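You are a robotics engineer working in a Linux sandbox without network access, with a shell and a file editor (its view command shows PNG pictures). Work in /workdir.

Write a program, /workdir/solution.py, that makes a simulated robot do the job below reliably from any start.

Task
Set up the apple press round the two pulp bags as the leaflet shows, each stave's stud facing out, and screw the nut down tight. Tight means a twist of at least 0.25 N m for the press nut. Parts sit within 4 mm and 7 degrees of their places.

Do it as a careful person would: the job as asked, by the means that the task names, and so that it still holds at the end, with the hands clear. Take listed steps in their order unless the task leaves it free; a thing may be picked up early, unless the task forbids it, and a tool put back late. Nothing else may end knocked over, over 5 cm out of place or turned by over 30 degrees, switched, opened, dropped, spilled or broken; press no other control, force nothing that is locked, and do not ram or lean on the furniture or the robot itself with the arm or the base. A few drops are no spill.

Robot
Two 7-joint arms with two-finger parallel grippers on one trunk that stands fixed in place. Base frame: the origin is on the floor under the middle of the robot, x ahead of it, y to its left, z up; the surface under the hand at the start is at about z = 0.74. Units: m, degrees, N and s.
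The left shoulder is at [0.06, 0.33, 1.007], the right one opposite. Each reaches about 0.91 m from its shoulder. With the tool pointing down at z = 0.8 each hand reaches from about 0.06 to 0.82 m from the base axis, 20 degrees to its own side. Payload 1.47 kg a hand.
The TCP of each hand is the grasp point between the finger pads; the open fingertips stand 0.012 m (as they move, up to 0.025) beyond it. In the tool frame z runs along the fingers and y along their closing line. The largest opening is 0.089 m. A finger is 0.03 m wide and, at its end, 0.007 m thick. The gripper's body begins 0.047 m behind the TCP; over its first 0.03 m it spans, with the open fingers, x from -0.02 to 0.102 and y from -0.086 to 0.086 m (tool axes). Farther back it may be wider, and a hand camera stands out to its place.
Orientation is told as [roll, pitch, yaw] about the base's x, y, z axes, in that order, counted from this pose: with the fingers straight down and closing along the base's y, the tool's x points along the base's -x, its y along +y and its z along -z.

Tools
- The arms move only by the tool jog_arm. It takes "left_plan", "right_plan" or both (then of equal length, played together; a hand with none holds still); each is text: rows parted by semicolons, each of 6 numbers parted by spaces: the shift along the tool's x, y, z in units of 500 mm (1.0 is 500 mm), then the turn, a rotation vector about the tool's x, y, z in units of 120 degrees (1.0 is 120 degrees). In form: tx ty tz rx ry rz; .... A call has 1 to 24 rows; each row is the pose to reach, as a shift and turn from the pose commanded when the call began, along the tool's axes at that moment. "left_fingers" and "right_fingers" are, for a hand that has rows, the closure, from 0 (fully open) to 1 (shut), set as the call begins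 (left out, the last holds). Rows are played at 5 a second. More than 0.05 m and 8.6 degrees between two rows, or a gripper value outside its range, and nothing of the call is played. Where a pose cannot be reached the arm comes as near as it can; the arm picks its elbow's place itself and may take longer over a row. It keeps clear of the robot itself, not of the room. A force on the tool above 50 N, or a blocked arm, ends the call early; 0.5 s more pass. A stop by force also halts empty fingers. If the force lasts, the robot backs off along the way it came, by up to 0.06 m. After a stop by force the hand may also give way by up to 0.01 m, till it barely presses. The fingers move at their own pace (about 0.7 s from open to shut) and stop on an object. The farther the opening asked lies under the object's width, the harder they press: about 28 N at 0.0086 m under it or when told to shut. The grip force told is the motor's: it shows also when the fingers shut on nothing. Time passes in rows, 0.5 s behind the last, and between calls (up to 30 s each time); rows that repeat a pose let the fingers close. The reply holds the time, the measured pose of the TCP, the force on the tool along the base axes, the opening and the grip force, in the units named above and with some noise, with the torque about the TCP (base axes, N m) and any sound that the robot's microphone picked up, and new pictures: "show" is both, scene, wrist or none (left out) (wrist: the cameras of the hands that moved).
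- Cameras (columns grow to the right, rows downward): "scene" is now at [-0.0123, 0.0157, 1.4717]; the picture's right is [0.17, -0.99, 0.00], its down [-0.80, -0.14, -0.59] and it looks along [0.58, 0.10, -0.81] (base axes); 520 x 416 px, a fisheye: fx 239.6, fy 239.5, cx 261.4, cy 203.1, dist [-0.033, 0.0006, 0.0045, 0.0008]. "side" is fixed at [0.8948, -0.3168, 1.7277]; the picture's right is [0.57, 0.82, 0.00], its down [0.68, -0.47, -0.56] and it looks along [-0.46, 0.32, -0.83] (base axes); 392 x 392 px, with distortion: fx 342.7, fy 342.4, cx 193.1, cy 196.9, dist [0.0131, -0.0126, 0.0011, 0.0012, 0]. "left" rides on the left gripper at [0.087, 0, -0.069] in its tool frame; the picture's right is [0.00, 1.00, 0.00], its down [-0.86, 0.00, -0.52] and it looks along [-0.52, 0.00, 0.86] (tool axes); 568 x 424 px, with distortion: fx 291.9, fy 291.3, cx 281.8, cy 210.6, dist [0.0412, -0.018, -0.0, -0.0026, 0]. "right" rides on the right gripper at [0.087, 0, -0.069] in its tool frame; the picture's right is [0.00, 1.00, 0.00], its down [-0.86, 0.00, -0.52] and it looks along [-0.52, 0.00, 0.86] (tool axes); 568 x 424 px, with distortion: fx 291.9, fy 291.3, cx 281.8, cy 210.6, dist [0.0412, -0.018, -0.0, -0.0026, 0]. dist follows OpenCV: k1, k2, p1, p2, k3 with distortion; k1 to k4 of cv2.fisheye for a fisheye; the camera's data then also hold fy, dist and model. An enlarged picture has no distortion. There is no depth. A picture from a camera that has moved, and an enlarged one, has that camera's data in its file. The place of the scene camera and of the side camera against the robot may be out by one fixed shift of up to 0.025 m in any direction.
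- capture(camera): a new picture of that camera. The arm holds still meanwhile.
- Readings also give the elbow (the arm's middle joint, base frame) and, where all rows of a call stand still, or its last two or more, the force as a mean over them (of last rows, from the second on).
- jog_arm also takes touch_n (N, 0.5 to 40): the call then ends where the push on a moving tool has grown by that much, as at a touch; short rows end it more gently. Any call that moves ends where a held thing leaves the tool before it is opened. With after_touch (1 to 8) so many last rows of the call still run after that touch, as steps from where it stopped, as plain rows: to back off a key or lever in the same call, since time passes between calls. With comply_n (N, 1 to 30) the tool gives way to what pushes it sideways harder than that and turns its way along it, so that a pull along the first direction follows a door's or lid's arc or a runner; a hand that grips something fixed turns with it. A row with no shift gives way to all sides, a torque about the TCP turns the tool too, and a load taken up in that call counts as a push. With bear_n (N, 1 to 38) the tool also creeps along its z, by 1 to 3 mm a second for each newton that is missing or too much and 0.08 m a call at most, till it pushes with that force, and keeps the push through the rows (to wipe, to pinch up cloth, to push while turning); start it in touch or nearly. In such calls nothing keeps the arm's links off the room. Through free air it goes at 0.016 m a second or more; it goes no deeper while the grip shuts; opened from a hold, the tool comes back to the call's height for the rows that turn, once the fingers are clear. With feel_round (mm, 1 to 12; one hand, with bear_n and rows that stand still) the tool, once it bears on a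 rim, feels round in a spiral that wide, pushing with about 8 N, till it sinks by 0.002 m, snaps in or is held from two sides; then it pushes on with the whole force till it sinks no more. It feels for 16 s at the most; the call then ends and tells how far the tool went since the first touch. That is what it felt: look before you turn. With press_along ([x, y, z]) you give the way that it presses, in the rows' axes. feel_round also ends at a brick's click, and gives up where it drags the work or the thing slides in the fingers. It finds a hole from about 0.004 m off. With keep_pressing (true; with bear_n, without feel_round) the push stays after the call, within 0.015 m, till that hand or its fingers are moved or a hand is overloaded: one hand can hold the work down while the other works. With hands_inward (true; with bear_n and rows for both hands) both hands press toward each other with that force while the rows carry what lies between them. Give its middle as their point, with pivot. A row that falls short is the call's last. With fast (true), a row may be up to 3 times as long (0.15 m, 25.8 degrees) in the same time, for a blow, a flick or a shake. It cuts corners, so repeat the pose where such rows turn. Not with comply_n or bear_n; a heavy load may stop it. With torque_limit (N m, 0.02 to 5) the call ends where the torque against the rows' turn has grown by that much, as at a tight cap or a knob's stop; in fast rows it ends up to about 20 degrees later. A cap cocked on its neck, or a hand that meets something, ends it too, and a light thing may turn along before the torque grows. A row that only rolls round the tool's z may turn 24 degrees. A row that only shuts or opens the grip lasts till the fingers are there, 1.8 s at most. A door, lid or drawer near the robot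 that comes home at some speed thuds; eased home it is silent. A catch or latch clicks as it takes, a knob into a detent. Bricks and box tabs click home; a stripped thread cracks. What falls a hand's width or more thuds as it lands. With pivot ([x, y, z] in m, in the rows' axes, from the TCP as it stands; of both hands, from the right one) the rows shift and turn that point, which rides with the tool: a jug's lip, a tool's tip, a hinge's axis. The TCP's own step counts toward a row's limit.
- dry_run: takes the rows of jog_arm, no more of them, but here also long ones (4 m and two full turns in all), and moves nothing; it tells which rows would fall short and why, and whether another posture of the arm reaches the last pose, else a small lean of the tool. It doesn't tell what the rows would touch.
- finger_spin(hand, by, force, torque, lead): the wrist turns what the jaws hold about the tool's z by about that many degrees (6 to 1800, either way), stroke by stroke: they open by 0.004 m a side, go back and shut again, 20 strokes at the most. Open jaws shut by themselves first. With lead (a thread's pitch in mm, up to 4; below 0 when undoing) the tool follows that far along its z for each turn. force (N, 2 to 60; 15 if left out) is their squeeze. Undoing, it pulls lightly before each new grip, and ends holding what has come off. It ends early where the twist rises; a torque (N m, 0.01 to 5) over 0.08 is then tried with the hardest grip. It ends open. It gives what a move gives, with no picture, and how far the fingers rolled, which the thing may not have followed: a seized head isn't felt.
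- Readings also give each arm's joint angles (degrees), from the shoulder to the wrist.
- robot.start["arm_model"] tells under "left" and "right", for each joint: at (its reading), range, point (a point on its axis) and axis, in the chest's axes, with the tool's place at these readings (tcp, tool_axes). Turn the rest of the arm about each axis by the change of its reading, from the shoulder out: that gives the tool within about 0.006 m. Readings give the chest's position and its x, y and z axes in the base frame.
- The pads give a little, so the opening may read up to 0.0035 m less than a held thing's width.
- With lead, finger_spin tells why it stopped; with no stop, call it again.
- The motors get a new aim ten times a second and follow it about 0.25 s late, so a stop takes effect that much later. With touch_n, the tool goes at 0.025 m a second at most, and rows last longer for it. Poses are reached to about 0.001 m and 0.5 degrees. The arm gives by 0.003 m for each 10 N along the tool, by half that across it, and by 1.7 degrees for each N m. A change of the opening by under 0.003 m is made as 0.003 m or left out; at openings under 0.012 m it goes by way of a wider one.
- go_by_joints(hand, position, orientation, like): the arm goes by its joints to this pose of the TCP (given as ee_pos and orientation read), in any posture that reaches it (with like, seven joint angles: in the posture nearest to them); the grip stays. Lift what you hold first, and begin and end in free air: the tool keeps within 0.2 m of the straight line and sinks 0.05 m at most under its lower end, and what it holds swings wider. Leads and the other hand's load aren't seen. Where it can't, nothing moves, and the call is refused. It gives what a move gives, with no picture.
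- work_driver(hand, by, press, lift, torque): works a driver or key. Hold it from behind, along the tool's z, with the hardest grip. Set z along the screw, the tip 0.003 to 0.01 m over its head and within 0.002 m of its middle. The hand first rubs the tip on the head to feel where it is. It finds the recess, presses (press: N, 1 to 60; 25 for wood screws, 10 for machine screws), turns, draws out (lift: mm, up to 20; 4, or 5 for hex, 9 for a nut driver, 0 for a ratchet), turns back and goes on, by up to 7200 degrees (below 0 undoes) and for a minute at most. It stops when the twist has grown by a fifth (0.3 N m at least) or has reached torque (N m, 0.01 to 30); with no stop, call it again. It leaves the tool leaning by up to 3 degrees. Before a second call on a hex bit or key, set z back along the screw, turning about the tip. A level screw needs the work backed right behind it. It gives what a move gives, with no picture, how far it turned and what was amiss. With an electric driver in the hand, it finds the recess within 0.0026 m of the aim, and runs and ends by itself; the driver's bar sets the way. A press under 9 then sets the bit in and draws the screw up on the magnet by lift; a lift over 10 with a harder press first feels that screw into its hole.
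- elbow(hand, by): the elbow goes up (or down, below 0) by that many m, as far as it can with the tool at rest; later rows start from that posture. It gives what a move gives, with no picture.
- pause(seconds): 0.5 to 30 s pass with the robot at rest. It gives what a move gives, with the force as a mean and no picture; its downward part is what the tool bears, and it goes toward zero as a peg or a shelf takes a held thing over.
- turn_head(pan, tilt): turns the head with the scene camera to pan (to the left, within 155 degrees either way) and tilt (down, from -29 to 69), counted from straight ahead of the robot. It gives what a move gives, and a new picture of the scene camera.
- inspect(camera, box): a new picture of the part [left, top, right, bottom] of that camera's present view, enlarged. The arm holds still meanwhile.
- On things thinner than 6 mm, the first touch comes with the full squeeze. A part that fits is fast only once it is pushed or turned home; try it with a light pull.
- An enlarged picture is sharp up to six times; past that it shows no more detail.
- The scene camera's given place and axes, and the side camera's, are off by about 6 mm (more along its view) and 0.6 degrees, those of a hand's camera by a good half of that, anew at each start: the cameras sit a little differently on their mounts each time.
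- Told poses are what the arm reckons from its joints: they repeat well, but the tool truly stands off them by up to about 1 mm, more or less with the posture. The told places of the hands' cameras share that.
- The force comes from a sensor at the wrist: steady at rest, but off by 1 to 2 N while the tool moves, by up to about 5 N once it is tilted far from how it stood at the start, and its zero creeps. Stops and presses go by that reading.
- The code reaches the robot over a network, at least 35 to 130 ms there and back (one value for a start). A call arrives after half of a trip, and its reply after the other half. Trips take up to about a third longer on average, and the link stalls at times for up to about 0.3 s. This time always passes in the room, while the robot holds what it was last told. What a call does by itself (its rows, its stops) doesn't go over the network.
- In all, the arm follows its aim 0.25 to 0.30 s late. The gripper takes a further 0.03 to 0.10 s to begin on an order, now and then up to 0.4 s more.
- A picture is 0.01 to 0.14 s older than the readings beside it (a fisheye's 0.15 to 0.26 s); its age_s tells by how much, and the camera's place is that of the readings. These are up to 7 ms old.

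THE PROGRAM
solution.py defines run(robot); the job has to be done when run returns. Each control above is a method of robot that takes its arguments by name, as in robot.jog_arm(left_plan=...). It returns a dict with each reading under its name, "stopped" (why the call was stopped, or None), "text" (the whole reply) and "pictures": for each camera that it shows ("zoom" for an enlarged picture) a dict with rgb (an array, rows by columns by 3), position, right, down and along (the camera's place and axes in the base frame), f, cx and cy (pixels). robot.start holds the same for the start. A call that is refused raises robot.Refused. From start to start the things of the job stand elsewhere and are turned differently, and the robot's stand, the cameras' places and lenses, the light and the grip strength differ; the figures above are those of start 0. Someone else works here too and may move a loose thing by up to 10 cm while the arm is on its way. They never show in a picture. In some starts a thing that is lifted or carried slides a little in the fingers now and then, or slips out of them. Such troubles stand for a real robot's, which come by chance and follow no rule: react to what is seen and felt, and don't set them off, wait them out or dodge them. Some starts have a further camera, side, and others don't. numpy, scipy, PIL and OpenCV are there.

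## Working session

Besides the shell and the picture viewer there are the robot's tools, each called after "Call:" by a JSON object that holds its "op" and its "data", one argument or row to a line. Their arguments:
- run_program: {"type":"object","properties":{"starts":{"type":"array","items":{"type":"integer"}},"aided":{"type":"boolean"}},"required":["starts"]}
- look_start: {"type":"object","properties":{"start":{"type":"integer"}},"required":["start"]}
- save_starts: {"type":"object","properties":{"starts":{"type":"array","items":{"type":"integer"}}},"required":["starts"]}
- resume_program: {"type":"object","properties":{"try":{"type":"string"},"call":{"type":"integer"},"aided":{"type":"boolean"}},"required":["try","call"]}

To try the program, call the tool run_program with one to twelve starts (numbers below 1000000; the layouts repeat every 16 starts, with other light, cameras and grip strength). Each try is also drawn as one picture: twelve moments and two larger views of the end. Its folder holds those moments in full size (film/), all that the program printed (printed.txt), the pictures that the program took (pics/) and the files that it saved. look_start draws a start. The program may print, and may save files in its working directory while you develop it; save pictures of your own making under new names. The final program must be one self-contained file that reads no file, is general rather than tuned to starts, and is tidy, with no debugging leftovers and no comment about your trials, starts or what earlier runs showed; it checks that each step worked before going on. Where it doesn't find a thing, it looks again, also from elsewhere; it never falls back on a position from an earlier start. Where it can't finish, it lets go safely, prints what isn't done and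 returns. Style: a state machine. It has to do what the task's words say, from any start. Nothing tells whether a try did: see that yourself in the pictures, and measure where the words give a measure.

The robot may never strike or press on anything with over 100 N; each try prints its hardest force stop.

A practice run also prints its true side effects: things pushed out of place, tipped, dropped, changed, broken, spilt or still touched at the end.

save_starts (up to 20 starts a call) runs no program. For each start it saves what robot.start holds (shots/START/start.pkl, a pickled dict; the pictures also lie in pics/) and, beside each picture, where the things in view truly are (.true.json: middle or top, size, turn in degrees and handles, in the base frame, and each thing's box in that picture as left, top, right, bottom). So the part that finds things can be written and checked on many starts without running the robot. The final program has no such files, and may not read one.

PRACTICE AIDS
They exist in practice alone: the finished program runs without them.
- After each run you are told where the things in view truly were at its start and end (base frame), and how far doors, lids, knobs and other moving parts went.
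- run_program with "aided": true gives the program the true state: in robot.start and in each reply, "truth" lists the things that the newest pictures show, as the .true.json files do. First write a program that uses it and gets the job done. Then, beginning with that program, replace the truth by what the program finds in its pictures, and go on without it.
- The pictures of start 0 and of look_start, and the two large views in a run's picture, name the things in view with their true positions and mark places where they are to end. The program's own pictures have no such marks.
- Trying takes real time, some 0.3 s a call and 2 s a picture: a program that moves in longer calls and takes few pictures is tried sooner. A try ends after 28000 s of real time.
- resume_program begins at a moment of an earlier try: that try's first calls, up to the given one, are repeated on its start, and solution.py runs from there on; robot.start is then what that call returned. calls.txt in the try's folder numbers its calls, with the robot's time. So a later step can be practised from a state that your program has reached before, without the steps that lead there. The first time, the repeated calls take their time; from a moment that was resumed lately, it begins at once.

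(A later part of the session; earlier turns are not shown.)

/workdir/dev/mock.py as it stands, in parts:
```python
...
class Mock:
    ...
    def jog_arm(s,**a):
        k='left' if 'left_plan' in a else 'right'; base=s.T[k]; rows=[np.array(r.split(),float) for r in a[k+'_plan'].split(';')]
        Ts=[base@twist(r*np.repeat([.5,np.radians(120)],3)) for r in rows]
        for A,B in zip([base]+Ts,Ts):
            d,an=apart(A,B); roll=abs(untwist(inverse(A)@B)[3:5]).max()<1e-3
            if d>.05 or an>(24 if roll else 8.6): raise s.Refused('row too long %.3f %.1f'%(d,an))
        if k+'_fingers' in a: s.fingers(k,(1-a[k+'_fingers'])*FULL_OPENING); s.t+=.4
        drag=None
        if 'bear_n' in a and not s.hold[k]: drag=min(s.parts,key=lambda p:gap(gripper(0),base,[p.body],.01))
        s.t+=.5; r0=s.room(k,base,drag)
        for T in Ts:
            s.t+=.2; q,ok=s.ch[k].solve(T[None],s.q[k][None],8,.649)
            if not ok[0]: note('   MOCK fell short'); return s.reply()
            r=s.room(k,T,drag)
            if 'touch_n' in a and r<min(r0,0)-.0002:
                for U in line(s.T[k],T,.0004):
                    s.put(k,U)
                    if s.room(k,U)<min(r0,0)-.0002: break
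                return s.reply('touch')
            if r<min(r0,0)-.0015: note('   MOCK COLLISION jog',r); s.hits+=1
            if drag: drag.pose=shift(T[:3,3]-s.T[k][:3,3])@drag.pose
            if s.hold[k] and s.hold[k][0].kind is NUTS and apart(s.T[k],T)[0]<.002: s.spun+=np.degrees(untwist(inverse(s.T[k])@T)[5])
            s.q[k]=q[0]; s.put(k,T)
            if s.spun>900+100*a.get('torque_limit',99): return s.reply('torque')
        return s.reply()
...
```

```bash
cd /workdir && cat src/g_arms.py
```

```text
# ---------------------------------------------------------------- the arms

DOWN = pose(np.diag([-1.0, 1.0, -1.0]))
DETOURS = sorted(itertools.product((0, -0.1, -0.2, 0.1), (0, -0.12, 0.12), (0.0, 0.06, 0.14, 0.24)), key=np.linalg.norm)
SIDEWAYS = level(circle(1, 8), 0)
SLIDES = list(itertools.product(np.array([0, 5, 10]) * MM, (0, 4, -4, 8, -8, 13, -13, 20, -20, 29, -29)))
PADS = shift(0, 0, 15 * MM)
FREE, CRUISE = 25 * MM, TABLE + 0.09
EASY_REACH, FULL_REACH = 0.63, 0.645
GIVE = np.array([0, 0, 0.3 * MM, np.radians(1.7), np.radians(1.7), 0])


class NoWay(Setback):
    """An arm can't go where it is wanted, though it has touched nothing."""


class Chain:
    """An arm's kinematics, worked out for many postures at once (radians)."""

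    STIFFNESS = np.array([0.1, 0.1, 1, 0, 0.3, 0, 0.05])

    def __init__(self, start, side):
        model = start['arm_model'][side]
        chest = pose(np.transpose(start['chest axes']), start['chest position'])
        self.tool = chest @ pose(np.transpose(model['tool_axes']), model['tcp'])
        self.at, (self.low, self.high) = np.radians(model['at']), np.radians(model['range']).T
        self.points = np.vstack([place(chest, model['point']), self.tool[:3, 3]])
        self.axes = unit(np.array(model['axis']) @ chest[:3, :3].T)
        self.crosses = np.array([np.cross(np.eye(3), axis) for axis in self.axes])

    def forward(self, q):
        """The tool's poses, and a point on each joint's axis with that axis."""
        angle = (q - self.at)[..., None, None]
        turns = np.eye(3) + np.sin(angle) * self.crosses + (1 - np.cos(angle)) * (self.crosses @ self.crosses)
        tools = np.tile(shift(self.points[0]), (len(q), 1, 1))
        points, axes = np.empty((2, len(q), 7, 3))
        R, p = tools[:, :3, :3], tools[:, :3, 3]
        for j in range(7):
            points[:, j], axes[:, j] = p, R @ self.axes[j]
            R = R @ turns[:, j]
            p = p + R @ (self.points[j + 1] - self.points[j])
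        tools[:, :3, :3], tools[:, :3, 3] = R @ self.tool[:3, :3], p
        return tools, points, axes

    def crowding(self, q):
        """How far each joint is inside the margin at its range's ends, with its sign."""
        return np.maximum(0, q - self.high + 0.45) - np.maximum(0, self.low + 0.45 - q)

    def strain(self, q):
        return (self.STIFFNESS * q ** 2 + 20 * self.crowding(q) ** 2).sum(-1)

    def solve(self, goals, q, steps=30, easily=True):
        """Postures near q for the goals, and whether they reach them; easily means with the wrist near and high."""
        for step in range(steps):
            tools, points, axes = self.forward(q)
            spin = Rotation.from_matrix(goals[:, :3, :3] @ tools[:, :3, :3].transpose(0, 2, 1)).as_rotvec()
            miss = np.hstack([goals[:, :3, 3] - tools[:, :3, 3], 0.3 * spin])
            rates = np.concatenate([np.cross(axes, tools[:, None, :3, 3] - points), 0.3 * axes], 2)
            late = step >= steps - 6
            ease = (0 if late else -0.3) * (self.STIFFNESS * q + 5 * self.crowding(q))
            square = rates.transpose(0, 2, 1) @ rates + (1e-5 if late else 1e-3) * np.eye(6)
            wanted = miss - np.einsum('nj,njk->nk', ease, rates)
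            change = ease + (rates @ np.linalg.solve(square, wanted[..., None]))[..., 0]
            q = q + change / np.maximum(1, abs(change).max(1, keepdims=True) / 0.4)
            q = np.clip(q, self.low + 0.05, self.high - 0.05)
        span = np.linalg.norm(points[:, 5] - points[:, 1], axis=1)
        within = (span < EASY_REACH) & (points[:, 5, 2] > tools[:, 2, 3]) if easily else span < FULL_REACH
        return q, within & (np.linalg.norm(miss, axis=1) < MM)

    def postures(self, goals, near):
        """For each goal the best posture and its cost, which is infinite where it is out of reach."""
        goals = np.array(goals).reshape(-1, 4, 4)
        wrist = goals[:, :3, 3] - 0.2 * goals[:, :3, 2] - self.points[0]
        seeds = np.tile([[0, 0, 0, 1.7, 0, 1.4, roll] for roll in (-2.0, 0, 2.0)] + [near], (len(goals), 1, 1))
        seeds[:, :3, 0] = self.axes[0, 2] * np.arctan2(wrist[:, 1:2], wrist[:, :1])
        q, reached = self.solve(np.repeat(goals, 4, 0), seeds.reshape(-1, 7))
        cost = np.where(reached, self.strain(q) + 0.15 * abs(q - near).max(1), np.inf).reshape(-1, 4)
        return q.reshape(-1, 4, 7)[np.arange(len(goals)), cost.argmin(1)], cost.min(1)

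    def bones(self, q):
        """Points along the middle of the arm from the shoulder to the wrist."""
        points = self.forward(q)[1][:, [1, 3, 4, 6]]
        share = np.linspace(0, 1, 6)[:, None, None, None]
        return np.concatenate(points[:, :-1] * (1 - share) + points[:, 1:] * share, axis=1)


def line(start, goal, step=0.04, angle=7.5):
    """Poses in even steps on the straight way to the goal."""
    x = untwist(inverse(start) @ goal)
    count = int(max(np.linalg.norm(x[:3]) / step, np.degrees(np.linalg.norm(x[3:])) / angle)) + 1
    return [start @ twist(x * k / count) for k in range(1, count + 1)]


def paced(poses, step=0.045, angle=8.0):
    """Rows along a path that start and end gently."""
    lengths = [max(d / step, a / angle) for d, a in map(apart, poses, poses[1:])]
    marks = np.concatenate([[0], np.cumsum(lengths)])
    rows, done, pace = [], 0.0, 0.0
    while done < marks[-1] - 1e-9:
        pace = min(1.0, pace + 0.4, max(0.08, 0.6 * (marks[-1] - done)))
        done = min(done + pace, marks[-1])
        k = min(np.searchsorted(marks, done) - 1, len(lengths) - 1)
        rows.append(poses[k] @ twist(untwist(inverse(poses[k]) @ poses[k + 1]) * (done - marks[k]) / lengths[k]))
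    return rows + [poses[-1]]


def finely(poses, step=0.006):
    return [poses[0], *joined(*[line(a, b, step, 3) for a, b in zip(poses, poses[1:])])]


class Mover:
    """A gripper at some opening with what it carries, and the things that both have to keep off."""

    def __init__(self, opening, things, load=()):
        self.things, self.moving = things, [(gripper(whole_mm(opening)), np.eye(4)), *load]

    def room(self, tool, within, floor=TABLE):
        """The least room all round at a pose of the tool, up to `within`."""
        for solids, hold in self.moving:
            T = tool @ hold
            within = gap(solids, T, self.things, min(within, place(T, solids.corners)[:, 2].min() - floor))
        return within

    def is_free(self, tool):
        """Whether a pose is in free air, where the arm may move fast and by its joints."""
        return self.room(tool, FREE, CRUISE) >= FREE

    def is_clear(self, path, margin, growth=0.2, floor=TABLE):
        """Whether a path keeps the margin, or gains on the room at its ends where that is less."""
        ends = [(T[:3, 3], self.room(T, margin, floor)) for T in (path[0], path[-1])]
        for k in sorted(range(len(path)), key=lambda k: (k % 4 != 1, k)):
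            need = min(margin, *(room - MM + growth * np.linalg.norm(path[k][:3, 3] - at) for at, room in ends))
            if self.room(path[k], margin, floor) < need:
                return False
        return True

    def ways_out(self, T):
        """Ways from a pose into free air, the plainest first: straight up, or first some other way."""
        if self.is_free(T):
            yield [T]
        aslant = [unit(Z + aside * way) for aside in (0.35, 1, 8) for way in SIDEWAYS]
        for growth, ways in ((0.15, [Z, -T[:3, 2]]), (0, [Z, -T[:3, 2]]), (0.15, aslant), (0, aslant)):
            for way in ways:
                if not self.is_clear([*finely([T, shift(way * 0.024) @ T], 0.004), T], 0.003, growth):
                    continue
                for distance in (0,) if way is Z else (0.03, 0.05, 0.08):
                    bend = shift(way * distance) @ T
                    out = next(filter(self.is_free, (raised(bend, h) for h in np.arange(0, 0.23, 0.015))), None)
                    if out is not None and self.is_clear(finely([T, bend, out]), 0.003, growth):
                        yield [T, out] if way is Z else [T, bend, out]
                        break


class Arm:
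    """One arm with its gripper and camera. It plans its ways round what the bench knows of."""

    def __init__(self, robot, side, bench):
        self.robot, self.side, self.bench = robot, side, bench
        self.sign = 1 if side == 'left' else -1
        self.other = self.held = self.hold = self.width = None
        self.read(robot.start)
        self.chain, self.camera = Chain(robot.start, side), Camera(robot.start['pictures'][side], self.tool)
        self.home = self.camera.aimed((0.36, self.sign * 0.52, 1.17), (0.40, self.sign * 0.48, TABLE), 180)

    def read(self, reply):
        def reading(name):
            return np.array(reply[f'{self.side}_{name}'], float)
        axes = Rotation.from_euler('xyz', reading('orientation'), degrees=True).as_matrix()
        self.tool = pose(axes, reading('ee_pos')) @ DOWN
        self.joints = np.radians(reading('joint angles'))
        self.opening, self.force, self.moment = float(reading('opening')), reading('contact_force'), reading('moment')
        if self.held:
            self.held.pose = self.tool @ self.hold

    def take(self, part, width):
        self.held, self.hold, self.width = part, inverse(self.tool) @ part.pose, width

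    def grips(self, width):
        return width - 4.5 * MM < self.opening < width + 3.5 * MM

    def call(self, control, **arguments):
        try:
            reply = getattr(self.robot, control)(**arguments)
        except self.robot.Refused as refusal:
            raise NoWay(f'{control} was refused: {refusal}') from refusal
        self.read(reply)
        self.other.read(reply)
        for arm in (self, self.other):
            if arm.held and arm.opening < 4 * MM:
                lost, arm.held = arm.held, None
                self.bench.parts.remove(lost)
                raise Setback(f'the {lost.kind.name} left the {arm.side} hand')
        return reply

    def play(self, rows, opening=None, **options):
        """Plays poses as rows; tells why they were stopped, if they were."""
        if opening is not None:
            options[f'{self.side}_fingers'] = float(np.clip(1 - opening / FULL_OPENING, 0, 1))
        base = self.tool
        for first in range(0, len(rows), 24):
            steps = [untwist(inverse(base) @ row) / np.repeat([0.5, np.radians(120)], 3)
                     for row in rows[first:first + 24]]
            options[f'{self.side}_plan'] = ';'.join(' '.join(f'{v:.6f}' for v in step) for step in steps)
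            stopped = self.call('jog_arm', **options)['stopped']
            if stopped:
                return stopped
            base = rows[first + len(steps) - 1]
        return None

    def move(self, *goals, speed=0.2, **options):
        """Moves on straight lines through the goals, in free air."""
        if stopped := self.play(paced([self.tool, *goals], speed / 5), **options):
            raise Setback(f'the {self.side} arm was stopped ({stopped})')
        if apart(self.tool, goals[-1])[0] > 6 * MM:
            raise NoWay(f'the {self.side} arm fell short')

    def feel(self, goal, force, step=5 * MM, via=()):
        """Moves slowly towards the goal; tells whether it touched something on the way."""
        legs = itertools.pairwise([self.tool, *via, goal])
        return bool(self.play(joined(*[line(a, b, step, 2) for a, b in legs]), touch_n=force))

    def fingers(self, opening):
        self.play([self.tool], opening)

    def picture(self, target=None, radius=None):
        """A picture of everything in sight, or an enlarged one of a ball round the target."""
        if target is None:
            taken = self.robot.capture(camera=self.side)['pictures'][self.side]
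        else:
            window = self.camera.window(self.tool, target, radius)
            taken = self.robot.inspect(camera=self.side, box=window)['pictures']['zoom']
        return View(taken, self.camera, self.tool, self.opening)

    @property
    def body(self):
        return gripper(whole_mm(self.opening)), self.tool

    def mover(self, opening=None):
        things = self.bench.bodies(self.held) + [self.other.body]
        load = [(self.held.shape, self.hold)] if self.held else []
        return Mover(self.opening if opening is None else opening, things, load)

    def link_room(self, postures, other_posture):
        """The links' room to spare from the things on the bench and, if its posture is given, the other arm."""
        bones = self.chain.bones(postures).reshape(-1, 3)
        rooms = [solids.nearest(place(inverse(T), bones), 0.08) - 0.08
                 for solids, T in self.bench.bodies(self.held, self.other.held)]
        if other_posture is not None:
            tools = self.chain.forward(postures)[0]
            hands = np.vstack([tools[:, :3, 3] - 0.08 * tools[:, :3, 2], bones])
            rooms.append(np.linalg.norm(hands[:, None] - self.other.chain.bones(other_posture[None])[0], axis=2).min() - 0.15)
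        return min([bones[:, 2].min() - CRUISE, *rooms])

    def links_are_free(self, posture, other_posture=None):
        return self.link_room(posture[None], other_posture) >= 0

    def trace(self, poses, posture, easily=False):
        """The posture in which the arm ends if it follows the poses from the given one; None if it can't."""
        for T in poses:
            (posture,), (reached,) = self.chain.solve(T[None], posture[None], 6, easily)
            if not reached:
                return None
        return posture

    def way_out(self, mover, T, posture, easily=True):
        """The first of a mover's ways out that the arm can follow, with its last posture."""
        for way in itertools.islice(mover.ways_out(T), 24):
            if (last := self.trace(way[1:], posture, easily)) is not None:
                return way, last
        return None

    def can_swing(self, mover, first, last):
        """Whether the even way between two postures is clear, and within the bounds that go_by_joints keeps."""
        postures = np.linspace(first, last, int(abs(last - first).max() / 0.05) + 2)
        path, points, _ = self.chain.forward(postures)
        ends, wrist = path[[0, -1], :3, 3], points[:, 5, 2]
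        off_line = np.linalg.norm(path[:, :3, 3] - np.linspace(*ends, len(path)), axis=1).max()
        if off_line > 0.19 or path[:, 2, 3].min() < ends[:, 2].min() - 0.045:
            return False
        if wrist.min() < min(ends[:, 2].min(), wrist[0]) - 0.015:
            return False
        least = min(0, *(self.link_room(end[None], self.other.joints) for end in (first, last))) - 3 * MM
        return (self.link_room(postures, self.other.joints) > max(least, -0.04)
                and mover.is_clear(path, FREE - 2 * MM, 0, CRUISE))

    def route(self, goal, posture):
        """Legs to the goal: a pose each, with a posture where the arm is to go by its joints."""
        mover = self.mover()
        if mover.room(goal, MM) < MM or self.link_room(posture[None], self.other.joints) < -0.02:
            return None
        if abs(posture - self.joints).max() < 0.3 and apart(self.tool, goal)[0] < 0.1:
            if mover.is_clear(finely([self.tool, goal]), 0.012):
                return [(goal, None)]
        leave, arrive = (self.way_out(mover, *end, easily=False) for end in ((self.tool, self.joints), (goal, posture)))
        if not leave or not arrive:
            return None
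        vias = self.vias(mover, leave[1], arrive[1])
        if vias is None:
            return None
        way_out, way_in = ([(T, None) for T in way] for way in (leave[0][1:], arrive[0][-2::-1]))
        return [*way_out, *vias, (arrive[0][-1], arrive[1]), *way_in]

    def vias(self, mover, first, last):
        """Up to two poses, with their postures, by way of which the arm can swing between two postures."""
        if self.can_swing(mover, first, last):
            return []
        halfway = np.linspace(first, last, 9)[[4, 2, 6, 0, 8]]
        vias = np.array([shift(by) @ T for by in DETOURS for T in self.chain.forward(halfway)[0]])
        postures, reached = self.chain.solve(vias, np.tile(halfway, (len(DETOURS), 1)), 10)
        starts, ends = [], []
        for via in zip(vias[reached], postures[reached]):
            if mover.room(via[0], 0.04, CRUISE) >= 0.04 and self.links_are_free(via[1], self.other.joints):
                from_first, to_last = self.can_swing(mover, first, via[1]), self.can_swing(mover, via[1], last)
                if from_first and to_last:
                    return [via]
                starts += [via] if from_first else []
                ends += [via] if to_last else []
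        for one, two in itertools.product(starts[::len(starts) // 6 + 1], ends[::len(ends) // 6 + 1]):
            if self.can_swing(mover, one[1], two[1]):
                return [one, two]
        return None

    def swing(self, goal, posture):
        angles = Rotation.from_matrix((goal @ DOWN)[:3, :3]).as_euler('xyz', degrees=True)
        stopped = self.call('go_by_joints', hand=self.side, position=goal[:3, 3].tolist(),
                            orientation=angles.tolist(), like=np.degrees(posture).tolist())['stopped']
        if stopped:
            raise Setback(f'the {self.side} arm was stopped ({stopped})')

    def is_at(self, goal):
        distance, angle = apart(self.tool, goal)
        return distance < 2 * MM and angle < 1

    def follow(self, legs):
        for goal, posture in legs:
            if posture is not None:
                self.swing(goal, posture)
            elif not self.is_at(goal):
                self.move(goal, speed=0.12)

    def travel(self, goals, costs=0.0, postures=None):
        """Goes to the easiest of the goals that it can get to, and returns its index."""
        if postures is None:
            postures, strains = self.chain.postures(goals, self.joints)
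            costs = costs + strains
        costs = costs + np.zeros(len(goals))
        for k in np.argsort(costs)[:min(10, np.isfinite(costs).sum())]:
            with contextlib.suppress(NoWay):
                if postures[k] is not None and (legs := self.route(goals[k], postures[k])):
                    self.follow(legs)
                    return k
        raise NoWay(f'the {self.side} arm has no clear way')

    def leave(self):
        """Gets out into free air; by feel, upwards and towards the shoulder, where the known things leave no way."""
        with contextlib.suppress(NoWay):
            if found := self.way_out(self.mover(), self.tool, self.joints, easily=False):
                self.follow([(T, None) for T in found[0]])
                return
        inwards = unit(self.chain.points[1] - self.tool[:3, 3])
        if self.feel(raised(self.tool, 0.05), 12) or self.feel(shift(0.05 * (inwards + Z)) @ self.tool, 12):
            raise Setback(f'the {self.side} hand is caught')

    def ease_in(self, way, opening):
        """Follows a way, by feel where the room gets scarce; tells how far short of its end it stopped."""
        mover, path = self.mover(opening), finely([self.tool, *way], 0.005)
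        near = next((k for k, T in enumerate(path) if mover.room(T, 0.012) < 0.012), len(path) - 1)
        if near > 6:
            self.move(*path[1:near], opening=opening)
        elif abs(self.opening - opening) > 3 * MM:
            self.fingers(opening)
        self.play(path[near * (near > 6):], touch_n=6)
        return apart(self.tool, way[-1])[0]

    def wrench(self, goal):
        """Makes a small move, and reads the force and the moment at rest."""
        self.play([goal] * 4)
        return np.concatenate([self.force, self.moment])

    def settle(self, seat, weight):
        """Lowers the load in small steps on to the very middle of its seat, letting it turn, till that bears it."""
        for _ in range(8):
            hanging = self.wrench(raised(seat, 2.5 * MM) @ inverse(self.hold))
            if np.linalg.norm((self.held.pose - seat)[:2, 3]) < 0.5 * MM:
                break
        unloaded = hanging + weight * np.concatenate([Z, np.cross(seat[:3, 3] - self.tool[:3, 3], Z)])
        step, touched = np.array([0, 0, -MM, 0, 0, 0]), False
        for _ in range(20):
            load = self.wrench(self.tool @ twist((step.reshape(2, 3) @ self.tool[:3, :3]).ravel())) - unloaded
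            note('    settle', (self.held.pose - seat)[:3, 3] / MM, load, _truth(self))
            touched = touched or load[2] > -0.8 * weight
            if self.held.pose[2, 3] < seat[2, 3] - 3 * MM:
                break
            if abs(load[2]) < 0.3 * weight and np.linalg.norm(load[3:5]) < 0.025 * weight:
                return True
            if touched:
                step = GIVE * load
        return False

    def grip(self, part, width):
        """Shuts the fingers on a part, which leaves the other hand if that has it."""
        opening = self.opening
        self.fingers(0)
        if not self.grips(width):
            self.fingers(opening)
            raise Setback(f'the {self.side} hand missed the {part.kind.name}')
        self.other.held = None
        self.take(part, width)

    def release(self, opening):
        self.held = None
        self.fingers(opening)

    def measure_load(self, *views):
        """Fits how the held part sits in the fingers, in which it may have slid or turned."""
        part, closing = self.held, abs(self.hold[1, :3])
        allowed = spread(*4 - 3.2 * closing, *1.5 + 7 * closing)
        blockers = self.bench.bodies(part) + [self.body] * (views[-1].camera is not self.camera)

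        def fitted(sunk, turned_by):
            guess = raised(self.tool, -sunk) @ PADS @ turn(Y, turned_by) @ inverse(PADS) @ self.hold
            return Fit(part.shape, guess, views, allowed, blockers=blockers, play=0.15)
        fit = fitted(0, 0)
        if fit.quality < part.kind.sure + 0.2:
            fit = max([fit, *itertools.starmap(fitted, SLIDES)], key=lambda other: other.quality + 0.08 * (other is fit))
        if fit.quality < part.kind.sure - 0.1:
            raise Setback(f'the {part.kind.name} cannot be made out in the {self.side} hand')
        part.pose = fit.pose
        self.take(part, self.width)
        return fit

    @property
    def is_home(self):
        return apart(self.tool, self.home)[0] < 0.11

    def go_home(self):
        if not self.is_home:
            self.travel([self.home, raised(self.home, 0.08), shift(0.1, 0, 0) @ self.home], np.arange(3))

    def ready_to_look(self):
        self.other.go_home()
        if self.opening < FULL_OPENING - 3 * MM:
            self.leave()
            if self.mover(FULL_OPENING).room(self.tool, 5 * MM) < 5 * MM:
                self.go_home()
            self.fingers(FULL_OPENING)

    def aim(self, eye, target, yaw):
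        """Brings the camera to a point, turned by about yaw; tells whether it could get there."""
        asides = np.array([0, 30, -30, 60, -60, 120, -120, 180])
        try:
            self.travel([self.camera.aimed(eye, target, yaw + aside) for aside in asides], abs(asides) / 20)
        except NoWay:
            return False
        return True

    def look(self, target, sights, distance, costs=0.0):
        """Turns the camera to a target along any of the lines of sight, which point away from it."""
        eyes = [target + distance * unit(sight) for sight in sights]
        goals = [self.camera.aimed(eye, target, yaw) for eye in eyes for yaw in range(0, 360, 30)]
        mover = self.mover()
        blocked = [0 if mover.is_free(goal) else np.inf for goal in goals]
        return self.travel(goals, np.repeat(costs + np.zeros(len(sights)), 12) + blocked) // 12
```

```bash
cd /workdir && sed -i 's/,8,\.649)/,8,False)/g' dev/mock.py && dev/mocks.sh 17 18; cat src/f_bench.py src/e_kinds.py
```

```text
# ---------------------------------------------------------------- what is known of the bench

BRASS = 0.38
STUD_PROBES = STUD + MM * np.vstack([level(circle(radius, 6), x)[:, [2, 0, 1]]
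                                     for x in (-1.5, 0, 1.5, 2.5) for radius in (1, 2.4)])


class Setback(Exception):
    """A step did not work out."""


class Part:
    """A thing on the bench, in a hand or in its seat."""

    def __init__(self, kind, T):
        self.kind, self.shape, self.pose = kind, kind.shape, T
        self.seat, self.stud_seen = None, False

    @property
    def middle(self):
        return place(self.pose, self.shape.middle)

    @property
    def body(self):
        return self.shape, self.pose


def overlaps(shape, T, others):
    """Whether a good bit of the shape would lie inside other things."""
    core = place(T, shape.core)
    return sum((other.distance(place(inverse(U), core)) < 0).sum() for other, U in others) > 0.1 * len(core)


def stud_mark(T, views, blockers):
    """How much like brass the spot for a stave's stud looks; not a number if it is out of sight."""
    marks = []
    for view in views:
        points = place(T, STUD_PROBES)
        points = points[view.shows(points, 3, [*blockers, (BOARD, T)])]
        if len(points) >= 12:
            red, yellow, _ = (tones(sample(view.smooth, view.project(points)[0][None])[0]) - view.camera.table_tone).T
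            marks.append(np.percentile(yellow - 1.2 * red, 60))
    return np.median(marks) if marks else np.nan


def find_stud(stave, views, blockers, resting=True):
    """Turns a stave's pose so that its stud is where the views show it, or else where it is likeliest.

    A stave that rests on its stud has that end a little higher.
    """
    twins = np.array([stave.pose @ twin for twin in STAVE_TWINS])
    marks = np.array([stud_mark(T, views, blockers) for T in twins])
    odds = 4 * twins[:, 2, 2] - twins[:, 2, 0] if resting and not stave.stud_seen else np.array([3, 0, 1, 2])
    best = np.argmax(odds + 20 * (marks > BRASS) - 20 * (marks < BRASS))
    stave.stud_seen = (marks > BRASS).sum() == 1 or (stave.stud_seen and best == 0)
    stave.pose = twins[best]


def has_slid(before, fit, view):
    """Whether a stave that is seen edge-on shows its ends or its stud elsewhere than they were taken to be."""
    foot = np.linalg.norm(place(fit.pose - before, -STAVE_HALF * Z))
    return foot > 3.5 * MM or fit.found[0] < 0.75 * fit.due[0] or stud_mark(fit.pose, [view], ()) < BRASS


class Bench:
    """The parts found so far."""

    def __init__(self):
        self.press = Part(BASES, on_table(0.5, 0, 0))
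        self.parts, self.vacated = [self.press], []

    def of(self, kind):
        return [part for part in self.parts if part.kind is kind]

    def loose(self, kind):
        return [part for part in self.of(kind) if part.seat is None]

    def strays(self):
        """The parts that are on the press but not in a seat."""
        return [part for part in self.parts if part.seat is None and part.kind.grasps
                and np.linalg.norm((part.middle - self.press.pose[:3, 3])[:2]) < 0.09 and part.middle[2] > TABLE + 0.035]

    def missing(self, kind):
        return kind.count - len(self.of(kind))

    def bodies(self, *spare):
        return [part.body for part in self.parts if part not in spare]

    def neighbours(self, parts):
        """The loose parts of other kinds that lie near any of these."""
        return [other for other in self.parts if other.seat is None and other.kind.grasps and other not in parts
                and gap(*other.body, [part.body for part in parts], 0.04) < 0.04]

    def move_press(self, T):
        """Takes a new pose for the press, and for all that sits on it."""
        change, self.press.pose = T @ inverse(self.press.pose), T
        for part in self.parts:
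            if part.seat is not None:
                part.pose = change @ part.pose

    def fit(self, kind, guesses, views, spare=(), blockers=()):
        """The best fit of a resting part from any of the guesses, tried against its lookalikes."""
        views = best_views(views, place(guesses[0], kind.shape.middle), 6) or views
        allowed = spread(8, 6, 6, 6, 10, 12) if kind is STAVES else spread(6, 6, 1, 0.3, 0.3, 8)
        blockers = self.bodies(*spare) + list(blockers)

        def best(poses):
            fits = [Fit(kind.shape, T, views, allowed, (6, 4, 2.5, 1.5), blockers) for T in poses]
            for fit in fits:
                fit.cover = coverage(kind.shape, fit.pose, kind.colour, views, blockers)
            return max(fits, key=lambda fit: fit.merit)
        fit = best(guesses)
        if fit.quality > 0.6 * kind.sure and kind.lookalikes:
            fit = best([fit.pose] + [fit.pose @ change for change in kind.lookalikes])
        return fit

    def search(self, kind, views, low, high, effort):
        """Adds what the views show of the missing parts of a kind. More effort tries more, and asks less."""
        guesses = Space(views, low, high, kind.colour, self.parts).guesses(kind.rests)
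        fits = []
        for poses in itertools.islice(guesses, 2 * self.missing(kind) + 1 + 6 * effort):
            taken = [(kind.shape, fit.pose) for fit in fits if fit.quality > kind.sure + 0.1]
            if not overlaps(kind.shape, poses[0], taken):
                fits.append(self.fit(kind, poses[:3 + 4 * effort], views))
        for fit in sorted(fits, key=lambda fit: -fit.merit):
            good = fit.convinces(kind.sure - 0.04 * effort)
            if good and self.missing(kind) and not overlaps(kind.shape, fit.pose, self.bodies()):
                self.parts.append(Part(kind, fit.pose))
                if kind is STAVES:
                    find_stud(self.parts[-1], views, self.bodies(self.parts[-1]))

    def find_press(self, views):
        """Looks for the press base where it was, then all over; its sockets leave ten turns, its spout tells which."""
        before = self.press.pose
        fit = self.fit(BASES, [before], views, [self.press])
        if not fit.convinces(BASES.sure):
            space = Space(views, (0.25, -0.45), (0.85, 0.45), RED, ())
            bowl, round_it = np.vstack([circle(radius, 48) for radius in (80, 95)]), circle(110, 64)
            likeness = space.likeness(level(bowl, 45) * MM, level(round_it, 50) * MM)
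            spot = space.low[:2] + CELL * np.array(np.unravel_index(likeness.argmax(), likeness.shape))
            self.move_press(on_table(*spot, heading(before)))
            guesses = [on_table(*spot + by * MM, yaw) for by in (0, *circle(8, 6)) for yaw in (-12, 0, 12)]
            fit = self.fit(BASES, guesses, views, [self.press])
        if not fit.convinces(0.45):
            self.move_press(before)
            raise Setback('the press base is not in sight')
        self.move_press(max((fit.pose @ T for T in turns(36)), key=lambda T: coverage(SPOUT, T, RED, views, ())))

    def press_as_shown(self, view, hands=()):
        """The press's pose as a near view shows it; None if that shows it to have been moved."""
        for out, reaches in ((1.5, (2.5, 1.5, 1, 1)), (6, (8, 5, 3, 1.5, 1))):
            fit = Fit(PRESS, self.press.pose, [view], spread(out, out, 0.5, 0.01, 0.01, out / 2), reaches,
                      self.bodies(self.press) + list(hands))
            if fit.quality > BASES.sure:
                return fit.pose
        return self.press.pose if fit.count < 60 else None

    def is_seated(self, part, seat, views):
        """Whether the views show a part near enough to its seat."""
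        fit = Fit(part.shape, seat, views, spread(3, 3, 3, 3, 3, 5), (4, 2.5, 1.5, 1), self.bodies(part))
        return (fit.quality > part.kind.sure - 0.1 and apart(fit.pose, seat)[1] < 5.5
                and np.linalg.norm(place(fit.pose, part.shape.middle) - place(seat, part.shape.middle)) < 3.5 * MM)

    def refit(self, part, views):
        """Measures a resting part again; tells whether it is still about where it was."""
        fit = self.fit(part.kind, [part.pose], views, [part])
        if not fit.convinces(part.kind.sure - 0.08) and not fit.convinces(part.kind.sure, 0.25):
            return False
        part.pose = fit.pose
        if part.kind is STAVES:
            find_stud(part, views, self.bodies(part))
        return True

    def survey(self, views, low, high):
        """Measures the loose things that the views show again, and searches an area for those that are missing."""
        for part in [part for part in self.parts if part.seat is None and part.kind is not BASES]:
            outline = place(part.pose, part.shape.points[::5])
            shown = sum(view.shows(outline, 20, self.bodies(part)).mean() > 0.5 for view in views)
            if shown >= 2 and not self.refit(part, views):
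                self.parts.remove(part)
        for effort in range(3):
            for kind in KINDS:
                if self.missing(kind):
                    self.search(kind, views, low, high, effort)

    def spans(self, spots):
        """Which spots lie among the things that stand on the bench, and so on its top."""
        hull = ConvexHull([part.middle[:2] for part in self.parts] + self.vacated).equations
        return (spots @ hull[:, :2].T + hull[:, 2]).max(-1) < 0


# ---------------------------------------------------------------- the kinds of things

class Grasp:
    """A way to hold a part, from where the fingertips' middle goes (millimetres, in the part's frame).

    The fingers may stop short of that by up to `short`; `cost` tells how much other grasps are preferred.
    """

    def __init__(self, tip, closing, way, width, short, cost):
        self.width, self.short, self.cost = width * MM, short * MM, cost
        self.pose = frame(np.multiply(tip, MM), closing, way) @ shift(0, 0, -fingertip(self.width))


def grasps(tip, closing, way, width, lean=0, short=0, cost=0.0):
    """A grasp that leans about its closing line, with the hand either way round."""
    way = turn(closing, lean)[:3, :3] @ way
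    return [Grasp(tip, side * closing, way, width, short, cost + abs(lean) / 60) for side in (1, -1)]


def stave_grasps():
    """By the faces at the top end, as a stave is set in; the same at the bottom end; and all other ways."""
    setting, reverse = (
        joined(*[grasps((0, side * aside, end * (56 - depth)), X, -end * Z, 10, side * end * lean,
                        cost=abs(lean - 21) / 40)
                 for side in (1, -1) for lean, depth, aside in ((21, 18, 4), (28, 17, 6), (16, 16, 0), (36, 11, 6))])
        for end in (1, -1))
    for grasp in setting + reverse:
        seen_end_on = inverse(grasp.pose)[0, 3] < 0
        grasp.cost += 1.2 * seen_end_on
    flat = joined(*[grasps((face * (6.5 - abs(lean) / 5), 0, z), Y, face * X, 30, lean, 6, abs(z + 4) / 25)
                    for face in (1, -1) for z in (-4, 4, -12, 12, -22, 22, -34, 34, -46, 46)
                    for lean in (0, 14, -14, 28, -28) if abs(z) < 40 or face * lean * z <= 0])
    on_edge = joined(*[grasps((0, edge * 8, z), X, edge * Y, 10, lean, 6, 0.3)
                       for edge in (1, -1) for z in (-4, -22, -40) for lean in (0, 25, -25)])
    steep = joined(*[grasps((0, 0, z), Y, face * X, 30, lean, 0, 0.2 + abs(z + 8) / 25)
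                     for face in (1, -1) for z in (-8, -24, -40, 30) for lean in (45, -45, 65, -65)])
    return setting, reverse, flat + on_edge + steep


def bag_grasps():
    return joined(*[grasps((30, side * aside, 56), X, -Z, 38, -side * lean, cost=(aside - 24) / 10)
                    for side in (1, -1) for aside in (24, 26) for lean in (10, 22)])


def hoop_grasps():
    return joined(*[grasps((0, side * 91, 1.5 + abs(lean) / 4), X, -Z, 18, lean, 2)
                    for side in (1, -1) for lean in (0, 15, -15)])


def plate_grasps():
    return joined(*[grasps((x, 0, z), Y, -Z, 68, lean, cost=cost) for x, z, lean, cost in (
        (19, 27, 12, 0), (19, 30, 0, 0.3), (16, 30, 12, 0.4), (17, 31, 24, 0.4), (17, 33, -12, 0.8))])


def bridge_grasps():
    return joined(*[grasps((0, y, 7 + abs(lean) / 5), X, -Z, 40, lean, 6, abs(y) / 30)
                    for y in (0, 20, -20, 36, -36) for lean in (0, 20, -20)])


def washer_grasps():
    return joined(*[grasps((0, 0, 1.3), turn(Z, a)[:3, 0], -Z, 36, short=2) for a in range(0, 180, 20)])


def nut_grasps():
    return grasps((0, 0, 4), X, -Z, 30, short=6) + grasps((0, 0, 6), Y, -Z, 58, short=4, cost=1.0)


def turns(step, span=360):
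    return [turn(Z, a) for a in range(0, span, step)]


class Kind:
    """What all parts of one kind have in common.

    `rests` are the ways they may lie, `sure` is the quality of a fit that leaves no doubt, and
    `lookalikes` are small changes of pose that a fit may have missed. `seats` lists their places on the
    press, each in all its turns. A part is lined up at `entry` from its seat, in its own frame, and then
    goes straight down, held by one of the `setting` grasps. `slack` is the room to leave at each open
    finger, and `stances` are the ways to put a part down. A part that stops less than `leeway` over its
    seat slips in by itself, and the fingers need no room for the last `drop` of the way.
    """

    def __init__(self, name, shape, count, colour, rests, sure=0.6, lookalikes=(), seats=(), entry=(0, 0, 0),
                 setting=(), other=(), slack=(4.5, 3, 2), stances=(np.eye(4),), leeway=4, drop=0):
        self.name, self.shape, self.count, self.colour, self.rests = name, shape, count, colour, rests
        self.sure, self.lookalikes, self.seats, self.entry = sure, lookalikes, seats, np.multiply(entry, MM)
        self.setting, self.grasps, self.slack = setting, [*setting, *other], np.multiply(slack, MM)
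        self.stances, self.leeway, self.drop = stances, leeway * MM, drop * MM


def seats_at(height, *groups):
    return [[raised(T, height * MM) for T in group] for group in groups]


STAVE_RESTS = [Rest(BOARD, 180, 7.5, turn(Y, 90), height * MM) for height in (3, 16)] + [
    Rest(BOARD, 360, 7.5 if slope < 40 else 15, turn(Y, 90 - slope), 2 * MM) for slope in (10, 20, 32, 48, 70)] + [
    Rest(BOARD, 180, 15), Rest(BOARD, 180, 7.5, turn(X, 90))]
STAVE_TWINS = [np.eye(4), turn(X, 180), turn(Y, 180), turn(Z, 180)]
STAVE_TOPS, STAVE_BOTTOMS, STAVE_SIDES = stave_grasps()
HALVES = [turn(Z, 90)], [turn(Z, -90)]

BASES = Kind('press base', PRESS, 1, RED, (), lookalikes=turns(6, 36))
LEAFLETS = Kind('leaflet', LEAFLET, 1, WHITE, [Rest(LEAFLET, 90, 2, before=30 * MM)], 0.4,
                [shift(0, y * MM, 0) for y in (-30, -15, 15, 30)])
RACKS = Kind('rack', RACK, 2, PALE + 0.6 * WOOD, [Rest(RACK, 180, 4, above=20 * MM)],
             lookalikes=[shift(0, y * MM, 0) for y in (-48, -20, -10, 10, 20, 48)]
             + [shift(x * MM, 0, 0) for x in (-16, -8, 8, 16)])
TRAYS = Kind('tray', TRAY, 1, WHITE, [Rest(TRAY, 180, 6, above=6 * MM)], 0.5,
             [turn(Z, 90)] + [shift(*by * MM, 0) for by in circle(10, 6)])
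BAGS = Kind('bag', BAG, 2, PALE + 0.8 * WOOD, [Rest(BAG, 360, 8, height=2 * MM, above=68 * MM)], 0.5,
            [shift(x * MM, 0, 0) @ T for x in (-8, 8) for T in turns(360)] + [shift(0.058, 0, 0) @ turn(Z, 180)],
            seats_at(36, *HALVES), (12, 0, 26), bag_grasps(), slack=(6, 4))
STAVES = Kind('stave', STAVE, 10, WOOD, STAVE_RESTS, 0.62,
              [shift(0, 0, z * MM) for z in (-18, -9, 9, 18)] + [shift(x * MM, 0, 0) for x in (-9, 9)]
              + [turn(Z, a) for a in (-25, 25, 90)],
              seats_at(92, *[[turn(Z, a) @ shift(SOCKET_RADIUS, 0, 0)] for a in SOCKET_ANGLES]), (22, 0, 28),
              STAVE_TOPS, STAVE_BOTTOMS + STAVE_SIDES, stances=[turn(Y, a) for a in range(0, 360, 90)], leeway=11)
HOOPS = Kind('hoop', HOOP, 1, GREY, [Rest(HOOP, 180, 6)], 0.55, turns(10, 180), seats_at(123, turns(180)),
             (0, 0, 45), hoop_grasps())
PLATES = Kind('half plate', PLATE, 2, WOOD, [Rest(PLATE, 360, 10)], 0.6, [shift(0.06, 0, 0) @ turn(Z, 180)],
              seats_at(116, *HALVES), (14, 0, 42), plate_grasps())
BRIDGES = Kind('bridge', BRIDGE, 1, PALE + 0.5 * WOOD, [Rest(BRIDGE, 180, 7.5)], 0.6, (),
               seats_at(158, turns(180)), (0, 0, 62), bridge_grasps())
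WASHERS = Kind('washer', WASHER, 1, WHITE, [Rest(WASHER, 1, 1)], 0.55, (), seats_at(182, turns(30)),
               (0, 0, 38), washer_grasps(), leeway=13, drop=6)
NUTS = Kind('nut', NUT, 1, RED, [Rest(NUT, 180, 12)], 0.55, turns(30, 180), seats_at(203, turns(30)),
            (0, 0, 17), nut_grasps())
KINDS = BASES, LEAFLETS, RACKS, BAGS, TRAYS, BRIDGES, HOOPS, WASHERS, NUTS, PLATES, STAVES

# The leaflet's steps: a kind of part, and the seats to fill with it.
STEPS = [(BAGS, (0, 1)), (STAVES, range(5)), (STAVES, range(5, 10)), (HOOPS, (0,)), (PLATES, (0, 1)),
         (BRIDGES, (0,)), (WASHERS, (0,)), (NUTS, (0,))]
```

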